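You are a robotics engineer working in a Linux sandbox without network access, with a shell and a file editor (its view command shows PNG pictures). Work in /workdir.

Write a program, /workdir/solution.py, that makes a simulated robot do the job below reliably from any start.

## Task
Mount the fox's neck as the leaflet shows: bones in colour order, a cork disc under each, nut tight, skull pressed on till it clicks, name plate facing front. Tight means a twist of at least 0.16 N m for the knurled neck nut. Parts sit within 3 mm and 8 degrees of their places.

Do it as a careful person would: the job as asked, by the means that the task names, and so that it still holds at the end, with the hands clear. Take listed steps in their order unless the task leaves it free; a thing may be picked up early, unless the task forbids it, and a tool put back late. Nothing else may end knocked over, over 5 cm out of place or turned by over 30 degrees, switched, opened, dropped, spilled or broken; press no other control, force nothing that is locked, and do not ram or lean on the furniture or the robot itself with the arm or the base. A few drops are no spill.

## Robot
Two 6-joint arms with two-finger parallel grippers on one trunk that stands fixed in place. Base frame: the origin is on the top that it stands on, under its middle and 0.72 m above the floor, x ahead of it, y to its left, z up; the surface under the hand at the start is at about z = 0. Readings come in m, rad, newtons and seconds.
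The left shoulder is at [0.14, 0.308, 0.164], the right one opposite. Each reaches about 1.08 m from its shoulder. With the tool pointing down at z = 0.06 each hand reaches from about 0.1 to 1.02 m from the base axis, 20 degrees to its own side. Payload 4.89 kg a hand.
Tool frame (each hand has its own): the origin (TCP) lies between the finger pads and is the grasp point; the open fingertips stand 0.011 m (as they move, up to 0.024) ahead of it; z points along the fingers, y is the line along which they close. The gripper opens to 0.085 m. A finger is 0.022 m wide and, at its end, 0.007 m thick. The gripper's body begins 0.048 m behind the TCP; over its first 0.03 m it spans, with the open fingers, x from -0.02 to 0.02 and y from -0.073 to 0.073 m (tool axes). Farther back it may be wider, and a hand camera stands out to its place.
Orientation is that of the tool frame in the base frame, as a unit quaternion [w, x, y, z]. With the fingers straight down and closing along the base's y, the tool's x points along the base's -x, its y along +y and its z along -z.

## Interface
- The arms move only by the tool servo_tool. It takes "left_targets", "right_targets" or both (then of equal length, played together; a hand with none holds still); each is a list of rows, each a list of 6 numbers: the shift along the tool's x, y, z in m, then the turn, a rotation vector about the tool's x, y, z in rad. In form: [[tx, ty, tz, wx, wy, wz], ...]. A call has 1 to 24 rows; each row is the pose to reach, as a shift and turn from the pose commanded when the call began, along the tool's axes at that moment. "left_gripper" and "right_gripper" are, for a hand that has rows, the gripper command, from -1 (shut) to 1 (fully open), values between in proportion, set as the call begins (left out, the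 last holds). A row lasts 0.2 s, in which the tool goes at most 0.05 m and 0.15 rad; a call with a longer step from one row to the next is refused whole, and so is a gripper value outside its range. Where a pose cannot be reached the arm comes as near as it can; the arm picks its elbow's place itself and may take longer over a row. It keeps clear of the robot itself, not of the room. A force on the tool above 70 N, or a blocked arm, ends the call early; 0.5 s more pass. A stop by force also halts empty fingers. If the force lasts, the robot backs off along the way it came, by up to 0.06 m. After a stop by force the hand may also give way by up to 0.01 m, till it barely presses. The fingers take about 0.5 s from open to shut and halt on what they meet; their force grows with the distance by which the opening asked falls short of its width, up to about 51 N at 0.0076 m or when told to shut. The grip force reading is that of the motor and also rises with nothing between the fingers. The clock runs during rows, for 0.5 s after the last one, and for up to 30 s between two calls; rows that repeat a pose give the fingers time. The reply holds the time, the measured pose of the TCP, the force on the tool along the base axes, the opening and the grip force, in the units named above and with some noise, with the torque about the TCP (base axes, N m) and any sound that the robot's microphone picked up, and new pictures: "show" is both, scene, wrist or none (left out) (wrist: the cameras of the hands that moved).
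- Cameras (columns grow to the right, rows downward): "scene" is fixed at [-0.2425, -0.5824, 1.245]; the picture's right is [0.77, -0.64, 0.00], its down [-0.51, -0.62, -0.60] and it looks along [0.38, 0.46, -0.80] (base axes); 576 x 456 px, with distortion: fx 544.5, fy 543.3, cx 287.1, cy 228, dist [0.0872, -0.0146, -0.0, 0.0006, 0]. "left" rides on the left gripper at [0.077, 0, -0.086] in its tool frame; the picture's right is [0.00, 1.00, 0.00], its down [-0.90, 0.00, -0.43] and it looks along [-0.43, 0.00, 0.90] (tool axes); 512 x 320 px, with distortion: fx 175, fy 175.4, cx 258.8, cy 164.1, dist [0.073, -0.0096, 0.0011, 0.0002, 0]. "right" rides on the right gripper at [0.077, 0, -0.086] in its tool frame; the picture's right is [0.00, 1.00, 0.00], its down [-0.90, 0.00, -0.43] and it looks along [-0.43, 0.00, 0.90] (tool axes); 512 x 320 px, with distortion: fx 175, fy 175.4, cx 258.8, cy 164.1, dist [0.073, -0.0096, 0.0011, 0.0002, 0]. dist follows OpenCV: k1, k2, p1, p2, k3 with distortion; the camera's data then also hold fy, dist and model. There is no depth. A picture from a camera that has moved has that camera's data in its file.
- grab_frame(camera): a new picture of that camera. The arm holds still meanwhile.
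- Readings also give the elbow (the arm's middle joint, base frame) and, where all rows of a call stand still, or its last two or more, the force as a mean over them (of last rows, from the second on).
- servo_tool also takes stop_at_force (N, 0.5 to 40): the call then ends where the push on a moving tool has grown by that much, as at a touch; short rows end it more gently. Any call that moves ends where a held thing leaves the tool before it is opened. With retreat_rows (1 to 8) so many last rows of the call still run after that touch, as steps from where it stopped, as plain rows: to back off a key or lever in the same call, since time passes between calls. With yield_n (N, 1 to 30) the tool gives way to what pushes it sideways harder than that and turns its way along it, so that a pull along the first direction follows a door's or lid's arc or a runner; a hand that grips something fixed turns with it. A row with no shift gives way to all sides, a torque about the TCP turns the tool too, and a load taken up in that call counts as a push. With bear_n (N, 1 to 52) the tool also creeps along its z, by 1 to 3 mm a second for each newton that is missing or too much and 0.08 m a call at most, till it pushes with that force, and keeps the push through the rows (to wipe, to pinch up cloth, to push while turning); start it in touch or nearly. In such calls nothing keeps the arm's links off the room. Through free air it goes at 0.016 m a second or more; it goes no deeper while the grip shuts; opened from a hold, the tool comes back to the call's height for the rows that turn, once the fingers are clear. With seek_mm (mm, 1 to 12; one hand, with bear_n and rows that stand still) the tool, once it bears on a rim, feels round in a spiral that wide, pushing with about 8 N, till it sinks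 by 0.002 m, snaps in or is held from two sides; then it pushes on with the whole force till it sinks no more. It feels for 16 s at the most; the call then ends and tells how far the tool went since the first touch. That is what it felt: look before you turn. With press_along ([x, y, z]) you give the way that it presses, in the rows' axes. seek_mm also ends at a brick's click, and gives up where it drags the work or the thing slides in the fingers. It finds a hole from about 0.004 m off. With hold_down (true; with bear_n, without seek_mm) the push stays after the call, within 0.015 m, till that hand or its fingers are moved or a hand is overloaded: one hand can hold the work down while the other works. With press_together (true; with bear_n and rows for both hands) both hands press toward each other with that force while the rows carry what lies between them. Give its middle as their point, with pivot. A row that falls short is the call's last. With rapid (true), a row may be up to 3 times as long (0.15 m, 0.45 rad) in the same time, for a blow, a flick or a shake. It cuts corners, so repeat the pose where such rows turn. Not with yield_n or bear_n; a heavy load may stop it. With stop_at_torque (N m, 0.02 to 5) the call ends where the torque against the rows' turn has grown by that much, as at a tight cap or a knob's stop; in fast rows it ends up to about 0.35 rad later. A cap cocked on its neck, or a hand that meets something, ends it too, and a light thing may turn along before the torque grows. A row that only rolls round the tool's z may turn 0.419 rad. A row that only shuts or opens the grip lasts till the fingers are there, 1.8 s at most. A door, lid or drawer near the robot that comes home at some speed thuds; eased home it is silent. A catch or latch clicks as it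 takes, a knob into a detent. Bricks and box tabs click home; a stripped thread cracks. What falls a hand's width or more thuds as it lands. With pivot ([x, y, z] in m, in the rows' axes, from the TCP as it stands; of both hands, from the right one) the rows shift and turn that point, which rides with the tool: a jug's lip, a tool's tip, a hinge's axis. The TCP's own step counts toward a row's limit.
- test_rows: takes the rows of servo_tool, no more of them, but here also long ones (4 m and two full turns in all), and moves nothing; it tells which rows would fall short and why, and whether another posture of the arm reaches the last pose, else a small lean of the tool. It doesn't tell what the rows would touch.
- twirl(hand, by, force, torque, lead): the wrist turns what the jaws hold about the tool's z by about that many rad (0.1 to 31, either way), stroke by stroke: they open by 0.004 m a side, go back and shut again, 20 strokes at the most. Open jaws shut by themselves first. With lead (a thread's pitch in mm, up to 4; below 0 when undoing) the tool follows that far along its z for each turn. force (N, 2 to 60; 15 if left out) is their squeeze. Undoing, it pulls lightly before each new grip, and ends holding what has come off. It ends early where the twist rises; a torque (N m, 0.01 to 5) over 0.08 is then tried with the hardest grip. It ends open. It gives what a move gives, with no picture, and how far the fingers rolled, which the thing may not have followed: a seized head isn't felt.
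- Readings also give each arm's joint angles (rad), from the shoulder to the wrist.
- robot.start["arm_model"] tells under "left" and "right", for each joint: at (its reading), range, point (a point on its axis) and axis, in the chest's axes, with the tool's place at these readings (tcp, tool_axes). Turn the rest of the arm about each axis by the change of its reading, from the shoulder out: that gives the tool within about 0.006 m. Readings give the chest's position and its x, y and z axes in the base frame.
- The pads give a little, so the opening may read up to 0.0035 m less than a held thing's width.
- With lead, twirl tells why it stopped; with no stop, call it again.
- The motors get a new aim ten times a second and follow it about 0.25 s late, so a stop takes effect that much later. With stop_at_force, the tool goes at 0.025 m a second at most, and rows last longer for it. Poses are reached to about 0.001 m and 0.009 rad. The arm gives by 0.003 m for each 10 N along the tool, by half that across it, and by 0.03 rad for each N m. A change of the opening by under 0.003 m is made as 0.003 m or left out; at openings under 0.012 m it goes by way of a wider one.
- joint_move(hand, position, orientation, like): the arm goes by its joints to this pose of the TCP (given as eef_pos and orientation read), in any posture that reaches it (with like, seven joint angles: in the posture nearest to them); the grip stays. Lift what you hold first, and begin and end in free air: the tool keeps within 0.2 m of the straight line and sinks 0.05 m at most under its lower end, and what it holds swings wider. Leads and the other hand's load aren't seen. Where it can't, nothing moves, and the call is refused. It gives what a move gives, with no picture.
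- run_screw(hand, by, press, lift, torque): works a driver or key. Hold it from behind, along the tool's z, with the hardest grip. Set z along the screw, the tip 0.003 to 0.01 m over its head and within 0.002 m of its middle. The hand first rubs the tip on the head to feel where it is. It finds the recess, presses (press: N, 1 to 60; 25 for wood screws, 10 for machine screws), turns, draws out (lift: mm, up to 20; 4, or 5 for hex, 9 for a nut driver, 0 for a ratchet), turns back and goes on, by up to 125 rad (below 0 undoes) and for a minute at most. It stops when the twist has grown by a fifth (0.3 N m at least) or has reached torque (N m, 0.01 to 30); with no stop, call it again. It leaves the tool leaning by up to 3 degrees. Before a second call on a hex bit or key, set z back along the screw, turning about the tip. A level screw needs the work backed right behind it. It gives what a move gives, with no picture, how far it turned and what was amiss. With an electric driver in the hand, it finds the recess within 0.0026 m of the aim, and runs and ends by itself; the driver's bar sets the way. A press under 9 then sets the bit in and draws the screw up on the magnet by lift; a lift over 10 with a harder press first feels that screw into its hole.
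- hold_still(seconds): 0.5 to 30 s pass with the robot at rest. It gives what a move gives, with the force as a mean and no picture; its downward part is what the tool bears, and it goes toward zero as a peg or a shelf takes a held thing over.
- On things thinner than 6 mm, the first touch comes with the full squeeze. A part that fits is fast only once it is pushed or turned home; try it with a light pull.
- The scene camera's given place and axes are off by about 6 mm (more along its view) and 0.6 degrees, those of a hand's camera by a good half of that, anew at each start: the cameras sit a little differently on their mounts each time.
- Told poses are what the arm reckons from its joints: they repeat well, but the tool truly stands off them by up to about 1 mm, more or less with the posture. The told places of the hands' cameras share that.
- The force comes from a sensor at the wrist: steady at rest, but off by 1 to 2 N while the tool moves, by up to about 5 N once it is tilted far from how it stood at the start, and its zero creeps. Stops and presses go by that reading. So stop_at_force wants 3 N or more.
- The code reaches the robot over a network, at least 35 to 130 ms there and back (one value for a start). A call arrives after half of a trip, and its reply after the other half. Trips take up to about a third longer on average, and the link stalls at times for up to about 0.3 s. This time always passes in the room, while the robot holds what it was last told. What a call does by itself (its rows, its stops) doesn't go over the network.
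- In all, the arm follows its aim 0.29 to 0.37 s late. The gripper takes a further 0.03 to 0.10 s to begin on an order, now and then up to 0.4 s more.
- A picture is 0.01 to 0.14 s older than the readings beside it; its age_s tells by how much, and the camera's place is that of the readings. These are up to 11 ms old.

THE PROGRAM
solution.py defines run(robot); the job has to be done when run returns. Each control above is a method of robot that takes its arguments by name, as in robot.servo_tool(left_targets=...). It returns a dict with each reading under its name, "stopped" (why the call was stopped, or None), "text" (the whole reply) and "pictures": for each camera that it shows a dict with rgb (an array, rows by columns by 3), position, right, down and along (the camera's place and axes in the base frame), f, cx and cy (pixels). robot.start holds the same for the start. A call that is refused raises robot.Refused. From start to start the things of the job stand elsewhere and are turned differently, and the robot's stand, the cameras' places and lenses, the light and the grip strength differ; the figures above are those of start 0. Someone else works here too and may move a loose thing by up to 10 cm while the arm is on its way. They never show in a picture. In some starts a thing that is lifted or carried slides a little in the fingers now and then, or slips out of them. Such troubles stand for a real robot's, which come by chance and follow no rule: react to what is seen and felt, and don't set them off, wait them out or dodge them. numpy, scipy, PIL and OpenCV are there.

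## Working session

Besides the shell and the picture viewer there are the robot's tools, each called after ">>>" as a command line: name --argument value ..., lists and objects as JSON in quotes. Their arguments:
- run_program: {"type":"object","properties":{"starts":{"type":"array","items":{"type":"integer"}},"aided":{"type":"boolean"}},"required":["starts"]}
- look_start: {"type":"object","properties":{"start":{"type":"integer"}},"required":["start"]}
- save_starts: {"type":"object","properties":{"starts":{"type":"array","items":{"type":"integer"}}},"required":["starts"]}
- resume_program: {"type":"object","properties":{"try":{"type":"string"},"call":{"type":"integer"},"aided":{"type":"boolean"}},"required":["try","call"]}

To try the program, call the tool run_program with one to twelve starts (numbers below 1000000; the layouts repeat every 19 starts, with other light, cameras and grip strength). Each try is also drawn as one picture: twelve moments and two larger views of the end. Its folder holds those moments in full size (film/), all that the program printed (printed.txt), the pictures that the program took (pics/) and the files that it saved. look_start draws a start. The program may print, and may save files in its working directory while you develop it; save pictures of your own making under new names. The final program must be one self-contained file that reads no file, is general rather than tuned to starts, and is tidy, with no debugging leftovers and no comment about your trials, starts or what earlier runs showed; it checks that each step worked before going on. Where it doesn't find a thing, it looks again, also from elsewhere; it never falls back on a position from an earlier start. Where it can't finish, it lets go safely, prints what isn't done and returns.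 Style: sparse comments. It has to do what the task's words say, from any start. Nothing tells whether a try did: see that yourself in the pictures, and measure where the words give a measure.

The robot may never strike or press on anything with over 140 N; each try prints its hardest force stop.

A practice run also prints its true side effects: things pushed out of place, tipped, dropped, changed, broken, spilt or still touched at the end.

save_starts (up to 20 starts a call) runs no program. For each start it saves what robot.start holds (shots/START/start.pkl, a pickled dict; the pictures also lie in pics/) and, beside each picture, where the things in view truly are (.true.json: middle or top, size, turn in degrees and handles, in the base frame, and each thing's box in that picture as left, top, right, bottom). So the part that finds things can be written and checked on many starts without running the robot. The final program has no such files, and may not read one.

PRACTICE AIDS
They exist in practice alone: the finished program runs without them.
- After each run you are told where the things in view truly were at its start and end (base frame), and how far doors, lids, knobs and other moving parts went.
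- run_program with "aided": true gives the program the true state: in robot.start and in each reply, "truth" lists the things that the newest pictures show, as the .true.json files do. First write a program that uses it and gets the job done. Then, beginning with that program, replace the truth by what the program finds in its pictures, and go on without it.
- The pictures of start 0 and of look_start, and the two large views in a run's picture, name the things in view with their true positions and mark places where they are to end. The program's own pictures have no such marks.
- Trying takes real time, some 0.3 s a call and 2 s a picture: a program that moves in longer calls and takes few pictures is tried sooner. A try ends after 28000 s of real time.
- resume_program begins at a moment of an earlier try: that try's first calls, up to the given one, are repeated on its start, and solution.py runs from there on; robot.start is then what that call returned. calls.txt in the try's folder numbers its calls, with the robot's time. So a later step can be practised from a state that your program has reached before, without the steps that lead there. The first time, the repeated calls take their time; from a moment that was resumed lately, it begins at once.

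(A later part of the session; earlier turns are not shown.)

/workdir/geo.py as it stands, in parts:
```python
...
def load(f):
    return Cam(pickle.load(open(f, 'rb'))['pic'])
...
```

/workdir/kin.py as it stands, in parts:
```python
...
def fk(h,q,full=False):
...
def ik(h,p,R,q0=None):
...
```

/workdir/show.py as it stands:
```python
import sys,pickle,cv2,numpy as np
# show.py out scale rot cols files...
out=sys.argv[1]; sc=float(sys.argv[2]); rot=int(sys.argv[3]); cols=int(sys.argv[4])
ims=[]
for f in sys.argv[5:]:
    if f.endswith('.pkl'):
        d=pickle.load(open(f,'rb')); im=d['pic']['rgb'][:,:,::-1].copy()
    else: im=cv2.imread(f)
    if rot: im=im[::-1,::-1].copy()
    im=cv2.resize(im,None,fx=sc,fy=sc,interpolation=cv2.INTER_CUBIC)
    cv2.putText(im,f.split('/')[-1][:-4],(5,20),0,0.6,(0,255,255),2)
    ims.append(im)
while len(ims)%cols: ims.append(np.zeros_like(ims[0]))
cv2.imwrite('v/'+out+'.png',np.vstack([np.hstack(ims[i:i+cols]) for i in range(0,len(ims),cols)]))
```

View /workdir/v/a.png

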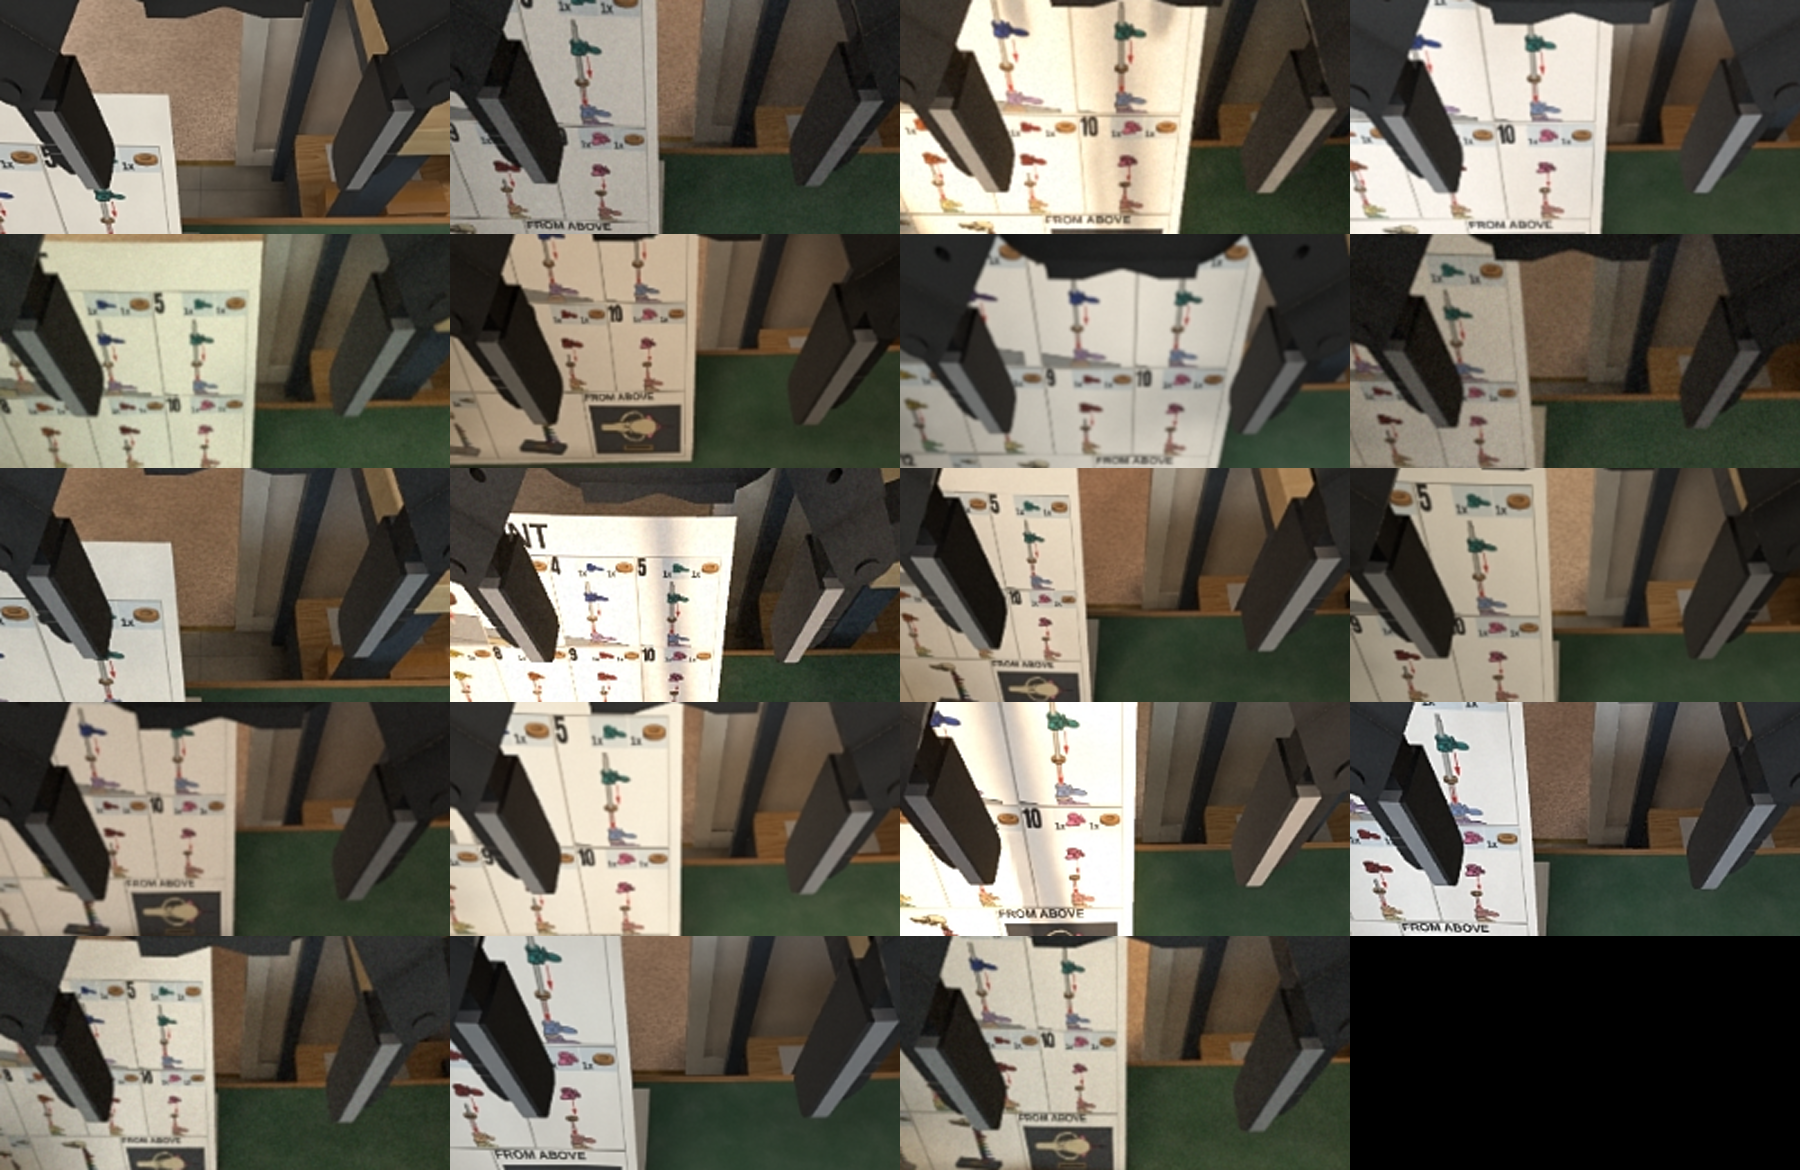

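```bash
cd /workdir && cat > t.py <<'E'
from geo import *
import kin
def down(yaw=0., pitch=0.): return Rot.from_rotvec([0,0,yaw]).as_matrix() @ Rot.from_rotvec([0,pitch,0]).as_matrix() @ np.diag([-1.,1,-1])
np.set_printoptions(precision=3,suppress=True,linewidth=170)
g=np.array([-0.0065,0,0.018])
def sol(h,p,yaw,T):
    q=None
    for f in (0,0.5,1):
        R=down(yaw*f,T); P=np.array(p)-R@g
        q,e,m=kin.ik(h,P,R,q)
    P,Tt,pts,axs=kin.fk(h,q,True)
    print(h,p,yaw,T,'q',q,'err %.3f lim %.2f'%(e,m),'elbow',pts[2],'w0',pts[3],'w1',pts[4],'w2',pts[5])
for z in (0.063,0.127,0.27):
    for yaw in (1.57,-1.57): sol('right',[0.3,0.08,z],yaw,0.87)
for p in ([0.215,-0.29,0.018],[0.215,-0.38,0.018],[0.215,-0.19,0.018],[0.291,-0.29,0.018],[0.291,-0.38,0.018],[0.44,-0.29,0.018]):
    for yaw in (1.57,-1.57): sol('right',p,yaw,0.87)
for yaw in (1.57,1.0,0.5,0,-0.8,-1.57):
    for z in (0.045,0.27): sol('left',[0.3,0.08,z],yaw,0.87)
sol('left',[0.192,0.122,0.04],-1.57,0);sol('left',[0.25,0.122,0.04],-1.57,0)
E
python t.py
```

```text
right [0.3, 0.08, 0.063] 1.57 0.87 q [ 1.055  0.77   1.226  1.195  1.957 -0.35 ] err 0.000 lim 1.01 elbow [ 0.2   -0.159  0.469] w0 [0.376 0.151 0.307] w1 [0.266 0.214 0.307] w2 [0.3   0.198 0.171]
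right [0.3, 0.08, 0.063] -1.57 0.87 q [0.552 0.391 2.445 3.392 0.862 2.333] err 0.000 lim 0.42 elbow [ 0.194 -0.329  0.557] w0 [ 0.294 -0.267  0.183] w1 [ 0.228 -0.159  0.183] w2 [ 0.3   -0.038  0.171]
right [0.3, 0.08, 0.127] 1.57 0.87 q [ 1.055  0.713  1.153  1.065  1.957 -0.35 ] err 0.000 lim 1.01 elbow [ 0.191 -0.175  0.486] w0 [0.376 0.151 0.371] w1 [0.266 0.214 0.371] w2 [0.3   0.198 0.235]
right [0.3, 0.08, 0.127] -1.57 0.87 q [0.552 0.18  2.415 3.152 0.862 2.333] err 0.000 lim 0.45 elbow [ 0.121 -0.374  0.582] w0 [ 0.294 -0.267  0.247] w1 [ 0.228 -0.159  0.247] w2 [ 0.3   -0.038  0.235]
right [0.3, 0.08, 0.27] 1.57 0.87 q [ 1.055  0.662  0.87   0.731  1.957 -0.35 ] err 0.000 lim 0.83 elbow [ 0.183 -0.189  0.499] w0 [0.376 0.151 0.514] w1 [0.266 0.214 0.514] w2 [0.3   0.198 0.378]
right [0.3, 0.08, 0.27] -1.57 0.87 q [ 0.552 -0.143  2.233  2.646  0.862  2.333] err 0.000 lim 0.63 elbow [ 0.005 -0.446  0.585] w0 [ 0.294 -0.267  0.39 ] w1 [ 0.228 -0.159  0.39 ] w2 [ 0.3   -0.038  0.378]
right [0.215, -0.29, 0.018] 1.57 0.87 q [ 0.743  0.115  2.47   1.909  2.168 -0.611] err 0.000 lim 0.39 elbow [ 0.091 -0.382  0.586] w0 [ 0.244 -0.242  0.253] w1 [ 0.158 -0.148  0.253] w2 [ 0.215 -0.172  0.126]
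right [0.215, -0.29, 0.018] -1.57 0.87 q [-1.318 -0.801  2.889  1.234  1.379  0.165] err 0.000 lim -0.03 elbow [-0.01  -0.123  0.46 ] w0 [ 0.076 -0.453  0.266] w1 [ 0.199 -0.421  0.266] w2 [ 0.215 -0.408  0.126]
right [0.215, -0.38, 0.018] 1.57 0.87 q [ 0.49  -0.043  2.712  2.16   2.311 -0.879] err 0.000 lim 0.15 elbow [ 0.041 -0.422  0.589] w0 [ 0.198 -0.339  0.239] w1 [ 0.138 -0.226  0.239] w2 [ 0.215 -0.262  0.126]
right [0.215, -0.38, 0.018] -1.57 0.87 q [-1.442 -0.361  2.782  1.556  1.473  0.083] err 0.000 lim 0.08 elbow [ 0.048 -0.27   0.562] w0 [ 0.081 -0.527  0.267] w1 [ 0.207 -0.51   0.267] w2 [ 0.215 -0.498  0.126]
right [0.215, -0.19, 0.018] 1.57 0.87 q [ 0.919  0.29   2.201  1.735  2.052 -0.456] err 0.000 lim 0.66 elbow [ 0.128 -0.319  0.571] w0 [ 0.272 -0.13   0.259] w1 [ 0.171 -0.053  0.259] w2 [ 0.215 -0.072  0.126]
right [0.215, -0.19, 0.018] -1.57 0.87 q [-0.777 -1.001  2.933  1.239  0.995  0.58 ] err 0.000 lim -0.07 elbow [-0.19  -0.164  0.393] w0 [ 0.071 -0.421  0.255] w1 [ 0.16  -0.331  0.255] w2 [ 0.215 -0.308  0.126]
right [0.291, -0.29, 0.018] 1.57 0.87 q [ 0.609  0.204  2.383  1.991  2.248 -0.745] err 0.000 lim 0.48 elbow [ 0.127 -0.365  0.58 ] w0 [ 0.296 -0.247  0.247] w1 [ 0.223 -0.143  0.247] w2 [ 0.291 -0.172  0.126]
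right [0.291, -0.29, 0.018] -1.57 0.87 q [-0.865 -0.247  2.765  1.784  1.053  0.502] err 0.000 lim 0.10 elbow [-0.002 -0.336  0.576] w0 [ 0.146 -0.511  0.258] w1 [ 0.243 -0.428  0.258] w2 [ 0.291 -0.408  0.126]
right [0.291, -0.38, 0.018] 1.57 0.87 q [ 0.374  0.107  2.603  2.301  2.362 -1.023] err 0.000 lim 0.26 elbow [ 0.1   -0.397  0.587] w0 [ 0.252 -0.337  0.23 ] w1 [ 0.206 -0.219  0.23 ] w2 [ 0.291 -0.262  0.126]
right [0.291, -0.38, 0.018] -1.57 0.87 q [-1.092 -0.111  2.651  1.729  1.212  0.322] err 0.000 lim 0.21 elbow [ 0.045 -0.375  0.586] w0 [ 0.147 -0.572  0.263] w1 [ 0.259 -0.513  0.263] w2 [ 0.291 -0.498  0.126]
right [0.44, -0.29, 0.018] 1.57 0.87 q [ 0.435  0.4    2.125  2.061  2.336 -0.945] err 0.000 lim 0.63 elbow [ 0.207 -0.344  0.555] w0 [ 0.413 -0.248  0.235] w1 [ 0.359 -0.133  0.235] w2 [ 0.44  -0.172  0.126]
right [0.44, -0.29, 0.018] -1.57 0.87 q [-0.523  0.189  2.43   2.084  0.848  0.84 ] err 0.000 lim 0.43 elbow [ 0.133 -0.454  0.581] w0 [ 0.302 -0.552  0.242] w1 [ 0.366 -0.442  0.242] w2 [ 0.44  -0.408  0.126]
left [0.3, 0.08, 0.045] 1.57 0.87 q [0.047 0.08  2.769 2.904 0.702 1.642] err 0.000 lim 0.09 elbow [0.094 0.411 0.588] w0 [0.206 0.406 0.212] w1 [0.2   0.279 0.212] w2 [0.3   0.198 0.153]
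left [0.3, 0.08, 0.27] 1.57 0.87 q [ 0.047 -0.591  2.367  1.83   0.702  1.642] err 0.000 lim 0.50 elbow [-0.177  0.424  0.517] w0 [0.206 0.406 0.437] w1 [0.2   0.279 0.437] w2 [0.3   0.198 0.378]
left [0.3, 0.08, 0.045] 1.0 0.87 q [0.119 0.122 2.414 2.058 0.812 0.926] err 0.000 lim 0.45 elbow [0.111 0.407 0.586] w0 [0.332 0.38  0.264] w1 [0.317 0.254 0.264] w2 [0.364 0.179 0.153]
left [0.3, 0.08, 0.27] 1.0 0.87 q [ 0.119 -0.256  2.049  1.316  0.812  0.926] err 0.000 lim 0.81 elbow [-0.047  0.426  0.575] w0 [0.332 0.38  0.489] w1 [0.317 0.254 0.489] w2 [0.364 0.179 0.378]
left [0.3, 0.08, 0.045] 0.5 0.87 q [0.258 0.285 2.115 1.689 1.018 0.548] err 0.000 lim 0.75 elbow [0.174 0.383 0.572] w0 [0.43  0.315 0.283] w1 [0.397 0.193 0.283] w2 [0.404 0.137 0.153]
left [0.3, 0.08, 0.27] 0.5 0.87 q [0.258 0.002 1.777 1.068 1.018 0.548] err 0.000 lim 1.08 elbow [0.059 0.413 0.589] w0 [0.43  0.315 0.508] w1 [0.397 0.193 0.508] w2 [0.404 0.137 0.378]
left [0.3, 0.08, 0.045] 0 0.87 q [0.419 0.423 1.874 1.472 1.255 0.279] err 0.000 lim 0.99 elbow [0.217 0.343 0.552] w0 [0.484 0.224 0.291] w1 [0.433 0.108 0.291] w2 [0.418 0.08  0.153]
left [0.3, 0.08, 0.27] 0 0.87 q [0.419 0.192 1.546 0.913 1.255 0.279] err 0.000 lim 1.32 elbow [0.131 0.381 0.581] w0 [0.484 0.224 0.516] w1 [0.433 0.108 0.516] w2 [0.418 0.08  0.378]
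left [0.3, 0.08, 0.045] -0.8 0.87 q [ 0.685  0.534  1.682  1.35   1.659 -0.075] err 0.000 lim 1.18 elbow [0.223 0.278 0.53 ] w0 [0.466 0.08  0.294] w1 [ 0.385 -0.019  0.294] w2 [ 0.382 -0.005  0.153]
left [0.3, 0.08, 0.27] -0.8 0.87 q [ 0.685  0.336  1.353  0.823  1.659 -0.075] err 0.000 lim 1.31 elbow [0.164 0.326 0.565] w0 [0.466 0.08  0.519] w1 [ 0.385 -0.019  0.519] w2 [ 0.382 -0.005  0.378]
left [0.3, 0.08, 0.045] -1.57 0.87 q [ 0.918  0.487  1.787  1.518  2.053 -0.458] err 0.000 lim 0.91 elbow [0.175 0.258 0.54 ] w0 [0.357 0.02  0.286] w1 [ 0.256 -0.057  0.286] w2 [ 0.3   -0.038  0.153]
left [0.3, 0.08, 0.27] -1.57 0.87 q [ 0.918  0.264  1.469  0.977  2.053 -0.458] err 0.000 lim 0.91 elbow [0.122 0.328 0.574] w0 [0.357 0.02  0.511] w1 [ 0.256 -0.057  0.511] w2 [ 0.3   -0.038  0.378]
left [0.192, 0.122, 0.04] -1.57 0 q [ 0.714 -0.196  2.566  2.369  1.571 -0.856] err 0.000 lim 0.30 elbow [-0.007  0.469  0.581] w0 [0.2  0.29 0.3 ] w1 [0.116 0.194 0.3  ] w2 [0.192 0.129 0.2  ]
left [0.25, 0.122, 0.04] -1.57 0 q [ 0.598 -0.11   2.5    2.39   1.571 -0.972] err 0.000 lim 0.36 elbow [0.018 0.44  0.586] w0 [0.239 0.29  0.3  ] w1 [0.167 0.185 0.3  ] w2 [0.25  0.129 0.2  ]
```

```bash
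cd /workdir && cat > lib3.py <<'E'
import numpy as np, cv2, pickle
from scipy.spatial.transform import Rotation as Rot
np.set_printoptions(precision=4, suppress=True, linewidth=170)
def quat_R(q): return Rot.from_quat([q[1], q[2], q[3], q[0]]).as_matrix()
def rot(v): return Rot.from_rotvec(v).as_matrix()
def frame(yaw, tilt): return rot([0, 0, yaw]) @ rot([0, tilt, 0]) @ np.diag([-1., 1., -1.])
def tip(w): return 0.011 + np.sqrt(0.0575 ** 2 - (w / 2 - 0.0056) ** 2) - 0.044
def G(w): return float(np.clip(w / 0.085 * 2 - 1, -1, 1))
def corner(w): return np.array([-0.0065, 0, tip(w) - 0.0045])
CAM = np.array([0.0763, 0.0004, -0.086]); Z3 = np.zeros(3); UP = np.array([0, 0, 1.])
def place(point, yaw, tilt, g=Z3): return np.r_[np.array(point) - frame(yaw, tilt) @ g, yaw, tilt]
class W: last = None; truth = {}
class Arm:
    def __init__(s, robot, h):
        s.r = robot; s.h = h; W.last = W.last or robot.start; s.yaw = 0.; s.g = Z3
    def read(s, k): return np.array(W.last[s.h + '_' + k])
    def pose(s):
        R = quat_R(s.read('orientation')); yaw = np.arctan2(-R[0, 1], R[1, 1])
        s.yaw += (yaw - s.yaw + np.pi) % (2 * np.pi) - np.pi
        return np.r_[s.read('eef_pos'), s.yaw, np.arctan2(R[2, 0], -R[2, 2])]
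    def at(s): return s.read('eef_pos') + quat_R(s.read('orientation')) @ s.g
    def log(s, tag=''):
        o = W.last
        extra = [l[:150] for l in o['text'].split('\n') if not l.startswith(('left', 'right', 'chest', 'time_s'))]
        print('%6.1f' % o['time_s'], s.h[0], tag, s.at(), s.pose()[3:], 'F', s.read('contact_force'), 'w', s.read('gripper_width'), s.read('grip_force'), *extra)
    def rows(s, poses):
        p, R = s.read('eef_pos'), quat_R(s.read('orientation'))
        return [list(np.r_[R.T @ (x[:3] - p), Rot.from_matrix(R.T @ frame(*x[3:])).as_rotvec()]) for x in poses]
    def move(s, *way, grip=None, step=0.035, rstep=0.12, hold=1, log=None, **kw):
        a = s.pose(); st = []
        for b in way:
            n = max(1, int(np.ceil(max(np.linalg.norm((b - a)[:3]) / step, np.linalg.norm((b - a)[3:]) / rstep))))
            st += [a + (b - a) * (i + 1) / n for i in range(n)]; a = b
        st += [a] * hold
        while st:
            part, st = st[:24], st[24:]
            arg = {s.h + '_targets': s.rows(part)}
            if grip is not None: arg[s.h + '_gripper'] = G(grip)
            W.last = s.r.servo_tool(**arg, **kw); s.pose()
            if W.last['stopped']: s.log('STOP %s' % log); return False
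            if 'heard' in W.last['text']: s.log('heard')
        if log: s.log(log)
        return True
    def go(s, p, yaw=None, tilt=None, **kw):
        c = s.pose()
        return s.move(place(p, c[3] if yaw is None else yaw, c[4] if tilt is None else tilt, s.g), **kw)
    def settle(s, p, yaw, tilt, n=5, tol=0.00025):
        errs = []
        for k in range(n):
            s.go(p, yaw, tilt); e = s.at() - p; errs.append(np.round(e * 1000, 1).tolist())
            if np.abs(e[:2]).max() < tol: break
        print('   settle', errs)
    def grip(s, w, n=3):
        W.last = s.r.servo_tool(**{s.h + '_targets': [[0] * 6] * n, s.h + '_gripper': G(w)})
        s.log('grip %.4f' % w)
    def snap(s, name):
        o = s.r.grab_frame(camera=s.h); pic = o['pictures'][s.h]
        pickle.dump(dict(pic=pic, hand=s.h, last={k: v for k, v in W.last.items() if k != 'pictures'}, truth=o.get('truth')), open(name + '.pkl', 'wb'))
        W.truth = o.get('truth'); return pic
    def where(s, name):
        for t in W.truth or []:
            if name in t['name']:
                print('   truth', t['name'], t['centre'], t['yaw'], t['tilt'], t['foot_top_z']); return t
E
cat > body.py <<'E'
T = 0.87
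BONES = dict(purple=(0.367, -0.401, 0.066, 0.038), blue=(0.291, -0.308, 0.057, 0.042), teal=(0.443, -0.305, 0.051, 0.044), green=(0.215, -0.303, 0.047, 0.044),
             yellow=(0.367, -0.302, 0.045, 0.042), orange=(0.215, -0.389, 0.043, 0.040), red=(0.215, -0.206, 0.052, 0.036), pink=(0.291, -0.386, 0.036, 0.056))
DISCS = [(0.34, 0.275), (0.34, 0.335), (0.28, 0.275), (0.28, 0.335), (0.28, 0.395), (0.22, 0.275), (0.22, 0.335), (0.22, 0.395)]
def rod(z): return np.array([0.30, 0.08, z])
def thread(A, name, half, seat, yaw, off=Z3):
    for k, d in enumerate([(0, 0), (0, 1.3), (0, -1.3), (1.3, 0), (-1.3, 0), (1.3, 1.3), (-1.3, -1.3), (1.3, -1.3), (-1.3, 1.3)]):
        o = np.r_[d, 0] * 0.001 + off
        A.settle(rod(0.248 + half) + o, yaw, T)
        if k == 0: A.snap(name + '_over'); A.where(name)
        if A.go(rod(0.232 + half) + o, yaw, T, stop_at_force=3, step=0.003, log='tip'): break
        A.snap(name + '_hit%d' % k); A.where(name)
    A.go(rod(max(seat, 0.203 + half)) + o, yaw, T, stop_at_force=8, step=0.005, log='taper')
    A.go(rod(seat) + o, yaw, T, stop_at_force=12, step=0.005, log='seat', hold=3); A.snap(name + '_seat'); A.where(name)
def leave(A, w, yaw):
    A.grip(w + 0.012)
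    p = A.at(); back = -frame(yaw, T)[:, 2]
    A.go(p + back * 0.06, step=0.015, log='out'); p = A.at(); A.go([p[0], p[1], 0.29])
def run(robot):
    L, R = Arm(robot, 'left'), Arm(robot, 'right')
    def parkL(): L.move(np.array([0.33, 0.55, 0.3, 0.6, T]))
    def parkR(): R.move(np.array([0.33, -0.3, 0.3, 1.0, T]))
    parkR(); parkL()
    L.g = corner(0.04); c = np.array([0.363, 0.394, 0.0165])
    L.go(c + UP * 0.05, 0.6, T, grip=0.056); L.go(c, 0.6, T, stop_at_force=5, step=0.005, log='at'); L.grip(0.034); L.go(c + UP * 0.26); L.go(rod(0.275), 1.0, T)
    thread(L, 'collar', 0.0075, 0.0415, 1.0); leave(L, 0.04, 1.0)
    L.g = Z3
    L.go([0.25, 0.2, 0.33], 0, 0); L.go([0.192, 0.122, 0.33], -1.57, 0, grip=0.03); L.go([0.192, 0.122, 0.12], -1.57, 0); L.snap('plate_above')
    L.settle(np.array([0.192, 0.122, 0.08]), -1.57, 0)
    L.go([0.192, 0.122, 0.054], -1.57, 0, stop_at_force=5, step=0.005, log='at'); L.snap('plate_pre'); L.grip(0.0); L.snap('plate_grip')
    L.go([0.192, 0.122, 0.095], -1.57, 0, step=0.008, log='up'); L.snap('plate_up')
    L.settle(np.array([0.25, 0.122, 0.085]), -1.57, 0); L.snap('plate_over')
    L.go([0.25, 0.122, 0.05], -1.57, 0, stop_at_force=5, step=0.003, log='in'); L.snap('plate_in'); L.where('plate')
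    L.grip(0.02); L.go([0.25, 0.125, 0.12], -1.57, 0); L.snap('plate_out'); L.where('plate'); L.go([0.25, 0.14, 0.33], -1.57, 0); L.go([0.3, 0.25, 0.33], 0, 0.3)
    for i, (name, (x, y, ln, w)) in enumerate(BONES.items()):
        L.g = corner(0.024); c = np.r_[DISCS[i], 0.02]
        L.go(c + UP * 0.26, 0.3, T, grip=0.038); L.go(c + UP * 0.03, 0.3, T); L.go(c, 0.3, T, stop_at_force=5, step=0.005, log='disc'); L.grip(0.018)
        L.go(c + UP * 0.03, step=0.008); L.go(c + UP * 0.25); L.go(rod(0.26), 1.0, T)
        thread(L, 'disc%d' % i, 0.002, 0.051 + 0.021 * i + 0.002 + 0.004, 1.0); leave(L, 0.024, 1.0); parkL()
        R.g = corner(w); c = np.array([x, y + ln / 2 - 0.0105, 0.0178]); yaw = 1.57
        R.go(c + UP * 0.1, yaw, T, grip=0.085); R.snap(name + '_above'); t = R.where(name)
        if t:
            a = np.radians(t['yaw']); c[:2] = np.array(t['centre'][:2]) - np.array([np.cos(a), np.sin(a)]) * (ln / 2 - 0.0105); yaw = a + np.pi
        R.go(c + UP * 0.03, yaw, T, grip=w + 0.014); R.settle(c + UP * 0.015, yaw, T); R.go(c, yaw, T, stop_at_force=5, step=0.005, log='bone'); R.snap(name + '_pre')
        R.grip(w - (0.003 if i % 2 else 0.02)); R.snap(name + '_grip')
        R.go(c + UP * 0.04, step=0.01); R.snap(name + '_up'); R.where(name)
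        if i < 2:
            W.last = robot.hold_still(seconds=15); R.snap(name + '_up2'); R.where(name)
        R.go([0.3, -0.08, 0.06], 1.57, T); R.go([0.3, -0.08, 0.27], 1.57, T); R.go(rod(0.27), 1.57, T)
        thread(R, name, 0.0085, 0.051 + 0.021 * i + 0.004 + 0.0085 + 0.001, 1.57); leave(R, w, 1.57); parkR()
    R.g = Z3
    R.go([0.44, 0, 0.33], 0, 0, grip=0.04); R.go([0.44, 0, 0.08], 0, 0); R.snap('nut_above')
    R.go([0.44, 0, 0.0355], 0, 0, stop_at_force=5, step=0.005, log='nut'); R.grip(0.021); R.snap('nut_grip')
    R.go([0.44, 0, 0.29], 0, 0); R.settle(rod(0.275), 0, 0); R.snap('nut_over')
    R.go(rod(0.245), 0, 0, log='touch', stop_at_force=4, step=0.003)
E
cat lib3.py body.py > solution.py
```

```text
(no output)
```

>>> run_program --starts '[0]' --aided true

```text
start 0: the program ran to its end; ended at 712 s after 458 calls; force stops 0; side effects: none; picture: runs/009_start0/film.png
truly, at the start (base frame, m): slate plinth middle [0.29, 0.11, 0.126], turned -90.0 degrees; wooden collar middle [0.363, 0.394, 0.018], turned -58.0 degrees; cork disc middle [0.22, 0.275, 0.02], turned -90.0 degrees; purple neck bone middle [0.367, -0.401, 0.018], turned -90.0 degrees; cork disc middle [0.22, 0.335, 0.02], turned -90.0 degrees; blue neck bone middle [0.291, -0.308, 0.018], turned -90.0 degrees; teal neck bone middle [0.443, -0.305, 0.018], turned -90.0 degrees; cork disc middle [0.28, 0.275, 0.02], turned -90.0 degrees; green neck bone middle [0.215, -0.303, 0.018], turned -90.0 degrees; cork disc middle [0.28, 0.335, 0.02], turned -90.0 degrees; yellow neck bone middle [0.367, -0.302, 0.018], turned -90.0 degrees; cork disc middle [0.28, 0.395, 0.02], turned -90.0 degrees; orange neck bone middle [0.215, -0.389, 0.018], turned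 -90.0 degrees; cork disc middle [0.34, 0.275, 0.02], turned -90.0 degrees; red neck bone middle [0.215, -0.206, 0.018], turned -90.0 degrees; cork disc middle [0.34, 0.335, 0.02], turned -90.0 degrees
truly, at the end (base frame, m): slate plinth middle [0.339, 0.118, 0.126], turned -69.0 degrees; wooden collar middle [0.359, 0.094, 0.042], turned -18.0 degrees; cork disc middle [0.315, 0.052, 0.035], turned -147.0 degrees; purple neck bone middle [0.253, -0.015, 0.018], turned 14.0 degrees; cork disc middle [0.299, 0.081, 0.035], turned -54.0 degrees; blue neck bone middle [0.258, 0.249, 0.018], turned 168.0 degrees; cork disc middle [0.277, 0.069, 0.014], turned -100.0 degrees; teal neck bone middle [0.296, -0.039, 0.017], turned -77.0 degrees; cork disc middle [0.268, 0.08, 0.011], turned -26.0 degrees; green neck bone middle [0.288, -0.068, 0.019], turned -73.0 degrees; cork disc middle [0.329, 0.077, 0.035], turned -39.0 degrees; yellow neck bone middle [0.283, 0.114, 0.042], turned -123.0 degrees; cork disc middle [0.329, 0.102, 0.035], turned -49.0 degrees; orange neck bone middle [0.281, 0.006, 0.022], turned -53.0 degrees; cork disc middle [0.359, 0.094, 0.053], turned -22.0 degrees; red neck bone middle [0.306, 0.088, 0.046], turned -73.0 degrees
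 force on the tool changed by as much as was asked; the commanded pose now lies on the row's line, as far along as th
 645.1 l STOP seat [0.3005 0.0791 0.2139] [0.993  0.8616] F [0.6 0.5 2.7] w 0.0221 19.3 hardest press of base, trunk or arm so far: 51 N stopped in row 3 (left hand): the force on the tool changed by as much as was asked; the commanded pose now lies on the row's line, as far along as th
 646.6 l grip 0.0360 [0.3003 0.079  0.2146] [0.9979 0.8663] F [-1.5 -1.9  4.9] w 0.0359 0.0 heard: thud hardest press of base, trunk or arm so far: 51 N
 648.5 l out [0.3247 0.1186 0.2524] [0.9975 0.8651] F [1.8 1.1 0.2] w 0.0359 0.1 hardest press of base, trunk or arm so far: 51 N
   settle [[-0.2, 0.3, 0.0], [0.6, -0.1, -0.6], [-0.8, -0.2, -0.5], [0.8, -0.1, 0.6], [-0.3, 0.8, 0.3]]
 663.6 r bone [ 0.291  -0.3793  0.0174] [1.5753 0.8679] F [-0.6  0.7  0.4] w 0.0703 0.1 hardest press of base, trunk or arm so far: 51 N
 665.1 r grip 0.0530 [ 0.2909 -0.3793  0.0175] [1.5677 0.8685] F [-0.9  0.3  0.7] w 0.0531 0.0 hardest press of base, trunk or arm so far: 51 N
   settle [[0.9, -0.0, 0.2], [-0.6, 0.1, 0.6], [-0.6, 0.1, 0.5], [0.9, 0.1, -0.7], [-0.3, -0.1, 0.3]]
 681.2 r tip [0.2997 0.08   0.2407] [1.5689 0.871 ] F [-0.5  0.6  0.8] w 0.0531 0.1 hardest press of base, trunk or arm so far: 51 N
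 683.2 r taper [0.2997 0.0799 0.2107] [1.5689 0.871 ] F [-1.3  0.3 -0.3] w 0.0531 0.0 hardest press of base, trunk or arm so far: 51 N
 684.7 r seat [0.3002 0.0808 0.2116] [1.5784 0.8698] F [-0.9  0.7  0.5] w 0.0531 0.1 hardest press of base, trunk or arm so far: 51 N
 686.2 r grip 0.0680 [0.3002 0.0808 0.2115] [1.5784 0.8698] F [-1.2  0.6  0.1] w 0.0685 0.0 hardest press of base, trunk or arm so far: 51 N
 687.6 r out [0.3008 0.1155 0.2423] [1.5784 0.8698] F [-1.3 -0.3 -0.4] w 0.0685 0.1 hardest press of base, trunk or arm so far: 51 N
 700.1 r STOP nut [0.4401 0.0004 0.044 ] [-0.002 -0.   ] F [ 1.  -0.7  0.9] w 0.0403 0.1 hardest press of base, trunk or arm so far: 51 N stopped in row 9 (right hand): the force on the tool changed by as much as was asked; the commanded pose now lies on the row's line, as far along as t
 701.5 r grip 0.0210 [0.4405 0.0002 0.0453] [ 0.008 -0.002] F [ 0.4 -1.1  3.3] w 0.0216 0.5 hardest press of base, trunk or arm so far: 51 N
   settle [[0.3, 0.2, -0.1], [0.4, 0.1, 0.0], [-0.3, -0.8, -0.1], [0.2, 0.1, 1.1]]
 711.9 r touch [0.3001 0.0801 0.2448] [-0.002  0.   ] F [ 1.  -0.4  1.7] w 0.0212 0.1 hardest press of base, trunk or arm so far: 51 N
```

```bash
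cd /workdir && sed -e 's/stopped in row \([0-9]*\) ([a-z]* hand): the force on the tool changed.*/[row \1 force]/' -e 's/hardest press of base, trunk or arm so far/HP/' runs/009_start0/printed.txt | cut -c1-210 | head -95
```

```text
  11.2 l at [0.3637 0.3944 0.0164] [0.5982 0.8707] F [1.4 1.2 1.2] w 0.0565 0.0
  12.7 l grip 0.0340 [0.3637 0.3943 0.0165] [0.5982 0.8707] F [1.6 1.2 1.5] w 0.0399 29.9
   settle [[0.1, 0.4, -0.2], [0.1, 0.5, -0.2], [-0.5, -0.5, -0.4], [0.7, -0.3, 0.5], [0.2, 0.4, -0.6]]
   truth wooden collar [0.299, 0.08, 0.257] -35.0 0 [0.247, 0.266]
  25.4 l tip [0.3002 0.0806 0.24  ] [0.9954 0.8632] F [1.3 1.3 0.5] w 0.0399 29.4
  27.4 l taper [0.3003 0.08   0.2107] [1.0028 0.8731] F [2.5 3.4 2.1] w 0.0399 29.7
  36.1 l seat [0.2997 0.0798 0.0416] [0.9942 0.87  ] F [1.2 1.2 0.8] w 0.0397 29.1
   truth wooden collar [0.299, 0.08, 0.043] -37.0 0 [0.034, 0.053]
  37.6 l grip 0.0520 [0.2997 0.0799 0.0416] [0.9942 0.87  ] F [1.5 1.5 1. ] w 0.0517 0.0
  39.5 l out [0.3238 0.1184 0.0801] [0.9942 0.87  ] F [1.6 1.2 0. ] w 0.0517 0.1
   settle [[0.4, 0.1, 0.0], [-0.2, -0.6, 0.1], [0.1, -0.1, 0.0]]
  56.1 l at [0.1917 0.1219 0.0535] [-1.5708 -0.0042] F [-0.2  0.1  0.3] w 0.0296 0.1
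  57.8 l grip 0.0000 [0.1917 0.1219 0.0536] [-1.5708 -0.0042] F [-0.1  0.1  0.5] w 0.0048 47.9
  59.9 l up [0.1928 0.1226 0.0954] [-1.5708  0.    ] F [-0.2  0.  -0.4] w 0.0048 47.8
   settle [[-0.4, 0.5, -0.2], [-0.3, -0.7, -0.4], [0.4, 0.0, 0.7], [-0.6, 0.5, -0.3], [0.3, -0.2, 0.6]]
  67.3 l STOP in [0.2506 0.1216 0.0726] [-1.5708  0.0028] F [0.  0.1 0.6] w 0.0048 47.9 [row 6 force]
  68.8 l grip 0.0200 [0.2506 0.1216 0.0726] [-1.5708  0.0028] F [0.2 0.1 0.6] w 0.0199 0.0
  82.3 l disc [0.3406 0.2752 0.0199] [0.3018 0.8637] F [2.2 1.5 0.8] w 0.038 0.1
  83.8 l grip 0.0180 [0.3406 0.2752 0.0199] [0.3018 0.8637] F [2.4 1.3 1.1] w 0.0221 19.8
   settle [[0.4, 0.3, -0.3], [-0.1, -0.4, 0.7], [0.7, 0.6, -0.7], [-0.3, -0.2, 0.4], [-0.2, -0.1, 0.4]]
  97.1 l tip [0.2997 0.0795 0.2334] [1.0016 0.8699] F [1.7 0.7 1.3] w 0.0221 19.6
  99.1 l taper [0.3005 0.0799 0.205 ] [1.0014 0.8672] F [1.4 1.3 1.1] w 0.0221 19.3
 107.0 l seat [0.3001 0.0801 0.0575] [0.9998 0.8676] F [2.1 0.5 1.9] w 0.0221 19.2
 108.5 l grip 0.0360 [0.2999 0.0802 0.0574] [1.0023 0.8708] F [1.8 1.  0.9] w 0.0363 0.0
 110.4 l out [0.3244 0.1185 0.096 ] [1.0007 0.8663] F [ 0.9  0.5 -0.2] w 0.0363 0.1
   truth purple neck bone [0.367, -0.401, 0.018] -90.0 0 [0.009, 0.026]
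   settle [[0.1, 0.0, 0.5]]
 122.1 r bone [ 0.3673 -0.3784  0.0175] [1.5719 0.8735] F [-0.1 -0.1 -0.7] w 0.0521 0.0
 123.7 r grip 0.0180 [ 0.3673 -0.3783  0.0175] [1.5719 0.8735] F [-0.2  0.  -0.4] w 0.038 51.1
   truth purple neck bone [0.366, -0.401, 0.058] -90.0 0 [0.049, 0.067]
   truth purple neck bone [0.366, -0.401, 0.058] -90.0 0 [0.049, 0.067]
   settle [[0.6, 0.2, 0.2], [-0.0, -0.7, 0.2], [-0.3, 0.5, -0.7], [0.3, -0.6, 0.8], [-0.1, 0.5, -0.5]]
   truth purple neck bone [0.3, 0.058, 0.256] -91.0 0 [0.247, 0.265]
 155.2 r tip [0.2998 0.08   0.2406] [1.5733 0.8698] F [-0.6  0.7  0. ] w 0.038 50.5 HP: 51 N
 157.2 r taper [0.2997 0.0797 0.2115] [1.5733 0.8698] F [-0.6 -0.4  1.3] w 0.038 49.9 HP: 51 N
 165.1 r seat [0.3005 0.0799 0.064 ] [1.574  0.8716] F [-1.1  0.7  0.3] w 0.038 51.0 HP: 51 N
   truth purple neck bone [0.301, 0.057, 0.064] -90.0 0 [0.056, 0.073]
 166.6 r grip 0.0500 [0.3005 0.0799 0.064 ] [1.574  0.8716] F [-1.2  0.3  0.2] w 0.0496 0.1 HP: 51 N
 168.5 r out [0.3003 0.1253 0.1029] [1.574  0.8716] F [-0.7 -0.4  0.4] w 0.0496 0.1 HP: 51 N
 180.1 l disc [0.3401 0.3342 0.0204] [0.2983 0.8683] F [1.9 1.8 1.1] w 0.0393 0.1 HP: 51 N
 181.6 l grip 0.0180 [0.3402 0.3342 0.0204] [0.3009 0.8685] F [2.1 1.8 1.6] w 0.0221 19.7 HP: 51 N
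   settle [[0.5, 0.5, 0.0], [0.4, 0.5, -0.1], [-0.5, -0.4, -0.1], [-0.4, -0.4, -0.0], [0.2, 0.6, -0.2]]
 195.4 l tip [0.3007 0.08   0.2344] [1.0001 0.8761] F [1.7 1.  1.4] w 0.0221 19.5 HP: 51 N
 197.4 l taper [0.2995 0.0797 0.2044] [0.9995 0.867 ] F [1.1 1.6 1.2] w 0.0221 19.7 HP: 51 N
 202.5 l STOP seat [0.3003 0.0794 0.1061] [1.0024 0.8686] F [1.4 1.5 2.9] w 0.0221 19.6 HP: 51 N [row 23 force]
 204.0 l grip 0.0360 [0.3004 0.0796 0.1061] [1.0024 0.8686] F [1.9 1.4 0.8] w 0.0363 0.0 HP: 51 N
 205.9 l out [0.3254 0.1185 0.1449] [1.0014 0.8672] F [1.4 0.9 0.1] w 0.0363 0.1 HP: 51 N
   truth blue neck bone [0.291, -0.308, 0.018] -90.0 0 [0.009, 0.026]
   settle [[0.0, 0.3, -0.4], [-0.1, 0.2, 0.4]]
 218.5 r bone [ 0.2909 -0.2897  0.018 ] [1.5694 0.8729] F [-0.7  0.   0.7] w 0.0565 0.0 HP: 51 N
 220.2 r grip 0.0390 [ 0.2909 -0.2897  0.018 ] [1.5694 0.8729] F [-0.7  0.1  0.5] w 0.042 18.8 HP: 51 N
   truth blue neck bone [0.291, -0.309, 0.057] -90.0 0 [0.048, 0.065]
   truth blue neck bone [0.291, -0.309, 0.057] -90.0 0 [0.048, 0.065]
   settle [[0.2, 0.3, 0.4], [-0.2, -0.5, -0.4], [0.3, 0.1, 0.0], [0.4, -0.0, 0.1], [-1.2, -0.0, 0.1]]
   truth blue neck bone [0.299, 0.061, 0.256] -90.0 0 [0.248, 0.265]
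 251.2 r tip [0.3009 0.0796 0.2404] [1.57   0.8716] F [-0.5 -0.1  0.9] w 0.042 18.7 HP: 51 N
 253.3 r taper [0.2992 0.0805 0.2111] [1.5702 0.8653] F [-0.4  0.4  0.1] w 0.042 19.0 HP: 51 N
 257.4 r STOP seat [0.2994 0.081  0.136 ] [1.5726 0.8653] F [-5.   1.7 -2.3] w 0.042 19.0 HP: 51 N [row 18 force]
   truth blue neck bone [0.299, 0.062, 0.136] -90.0 0 [0.127, 0.144]
 259.3 r grip 0.0540 [0.2973 0.0806 0.1361] [1.5706 0.8666] F [-7.7 -2.1  1.4] w 0.0536 0.1 HP: 51 N
 261.1 r out [0.3002 0.1255 0.1758] [1.5697 0.8672] F [-0.7 -0.8 -0.7] w 0.054 0.0 HP: 51 N
 272.4 l disc [0.28   0.2753 0.0201] [0.2992 0.8668] F [2.1 1.6 1.5] w 0.0393 0.0 HP: 51 N
 273.8 l grip 0.0180 [0.2799 0.2753 0.0201] [0.308  0.8764] F [2.3 1.9 1.2] w 0.0225 19.6 HP: 51 N
   settle [[-0.5, -0.5, 0.1], [0.1, 0.1, 0.0]]
 284.0 l tip [0.3    0.0801 0.2344] [1.0042 0.8739] F [1.5 1.5 1.2] w 0.0225 19.3 HP: 51 N
 285.6 l STOP taper [0.3004 0.0799 0.2178] [1.005  0.8748] F [1.1 2.  1.8] w 0.0221 19.5 HP: 51 N [row 5 force]
 286.7 l STOP seat [0.3008 0.0806 0.2169] [1.0037 0.8686] F [1.8 1.2 1. ] w 0.0221 19.3 HP: 51 N [row 3 force]
 288.2 l grip 0.0360 [0.3007 0.0812 0.2186] [1.0086 0.8654] F [-1.4  5.4  6.4] w 0.0359 0.0 heard: thud HP: 51 N
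 290.1 l out [0.3259 0.1181 0.2553] [1.0004 0.8697] F [1.4 0.6 0.4] w 0.0363 0.0 HP: 51 N
   truth teal neck bone [0.443, -0.305, 0.018] -90.0 0 [0.009, 0.026]
   settle [[-0.4, -0.7, 0.0], [0.2, 0.0, -0.1]]
 301.7 r bone [ 0.4433 -0.2899  0.0182] [1.5708 0.8703] F [-0.3  0.   0. ] w 0.058 0.1 HP: 51 N
 303.2 r grip 0.0240 [ 0.4433 -0.2899  0.0183] [1.5708 0.8703] F [-0.3  0.2  0.7] w 0.0441 50.8 HP: 51 N
   truth teal neck bone [0.443, -0.306, 0.057] -90.0 0 [0.048, 0.065]
   settle [[0.2, -0.5, 0.8], [0.1, -0.7, -0.1], [-0.2, 0.7, -0.4], [-0.1, 0.8, -0.4], [0.1, -0.6, 0.7]]
   truth teal neck bone [0.3, 0.064, 0.256] -90.0 0 [0.248, 0.265]
 318.7 r tip [0.3    0.0803 0.2404] [1.5727 0.8685] F [-1.1  0.4  1.2] w 0.0441 50.6 HP: 51 N
 320.7 r taper [0.3003 0.08   0.2117] [1.5727 0.8685] F [-1.5  0.8  0.4] w 0.0441 51.1 HP: 51 N
 325.2 r STOP seat [0.2971 0.0794 0.1281] [1.5728 0.8748] F [-5.5  0.  -1.1] w 0.0441 51.2 HP: 51 N [row 20 force]
   truth teal neck bone [0.297, 0.064, 0.127] -90.0 0 [0.119, 0.136]
 327.1 r grip 0.0560 [0.2949 0.0789 0.1277] [1.5703 0.8748] F [-7.7 -1.5  0.1] w 0.0561 0.1 HP: 51 N
 329.0 r out [0.2996 0.1251 0.1673] [1.5676 0.8748] F [-0.9  0.4 -0.2] w 0.0567 0.1 HP: 51 N
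 340.0 l disc [0.2802 0.3348 0.0197] [0.2981 0.8701] F [2.4 2.  1.2] w 0.0363 0.1 HP: 51 N
 341.5 l grip 0.0180 [0.2804 0.3347 0.0196] [0.2999 0.8677] F [2.5 2.  0.9] w 0.0216 19.1 HP: 51 N
   settle [[0.3, 0.1, 0.3], [0.1, 0.0, -0.7]]
 352.0 l tip [0.3003 0.0798 0.2344] [0.9947 0.8663] F [2.1 1.3 1.3] w 0.0216 19.4 HP: 51 N
 354.1 l taper [0.2997 0.0802 0.2053] [1.0017 0.8677] F [1.8 1.5 1. ] w 0.0216 18.9 HP: 51 N
 355.2 l STOP seat [0.3001 0.0811 0.2027] [1.0083 0.8687] F [3.2 4.3 0.7] w 0.0216 19.1 HP: 51 N [row 3 force]
 356.7 l grip 0.0360 [0.2996 0.0808 0.2028] [1.0033 0.8713] F [2.1 1.3 0.3] w 0.0359 0.1 heard: thud HP: 51 N
 358.6 l out [0.3242 0.1189 0.2415] [1.0017 0.8717] F [1.5 0.9 0.5] w 0.0359 0.0 HP: 51 N
   truth green neck bone [0.215, -0.303, 0.018] -90.0 0 [0.009, 0.026]
   settle [[0.4, 0.4, 0.5], [-0.1, -0.5, -0.5], [-0.9, 0.3, 0.5], [0.4, -0.4, -0.8], [0.3, -0.4, 0.2]]
 373.8 r bone [ 0.2152 -0.2893  0.0185] [1.5752 0.878 ] F [-0.7  0.3  1.1] w 0.0584 0.1 HP: 51 N
 375.4 r grip 0.0410 [ 0.2152 -0.2892  0.0185] [1.5752 0.878 ] F [-0.8  0.   0.7] w 0.0441 19.0 HP: 51 N
   truth green neck bone [0.215, -0.305, 0.056] -90.0 1 [0.047, 0.065]
```

View /workdir/runs/009_start0/film.png

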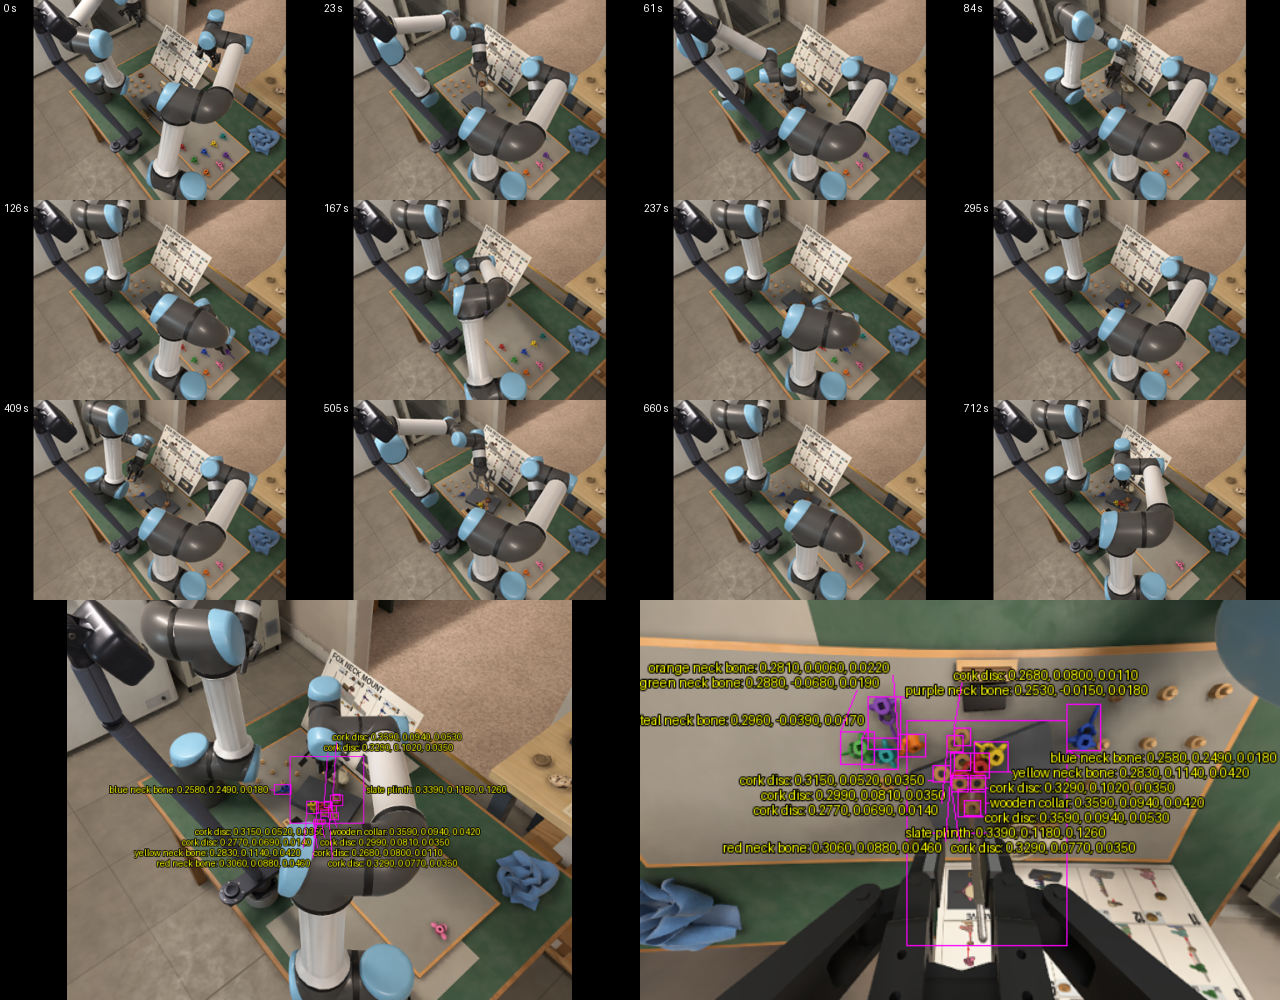

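```bash
cd /workdir && d=runs/009_start0; python - <<'E'
import pickle,glob
for n in ['disc0_seat','purple_up2','purple_over','purple_seat','nut_above']:
    D=pickle.load(open(f'runs/009_start0/{n}.pkl','rb'))
    print(n,[(t['name'][:6],t['centre'],t['yaw'],t['tilt']) for t in D['truth'] if 'plinth' in t['name'] or (n=='nut_above' and 'bone' in t['name'])])
E
python show.py b 1.2 1 3 $d/plate_above.pkl $d/plate_pre.pkl $d/plate_grip.pkl $d/plate_over.pkl $d/plate_in.pkl $d/plate_out.pkl $d/purple_above.pkl $d/purple_over.pkl $d/pink_grip.pkl
```

```text
disc0_seat [('slate ', [0.29, 0.11, 0.126], -90.0, 0)]
purple_up2 [('slate ', [0.29, 0.11, 0.126], -90.0, 0)]
purple_over [('slate ', [0.3, 0.121, 0.126], -84.0, 0)]
purple_seat [('slate ', [0.3, 0.121, 0.126], -84.0, 0)]
nut_above [('slate ', [0.339, 0.118, 0.126], -69.0, 0), ('purple', [0.253, -0.015, 0.018], 14.0, 180), ('blue n', [0.258, 0.249, 0.018], 168.0, 0), ('teal n', [0.295, -0.039, 0.017], -77.0, 4), ('green ', [0.287, -0.068, 0.019], -73.0, 20), ('yellow', [0.283, 0.114, 0.042], -123.0, 0), ('orange', [0.282, 0.006, 0.022], -55.0, 121), ('red ne', [0.306, 0.088, 0.046], -74.0, 13)]
```

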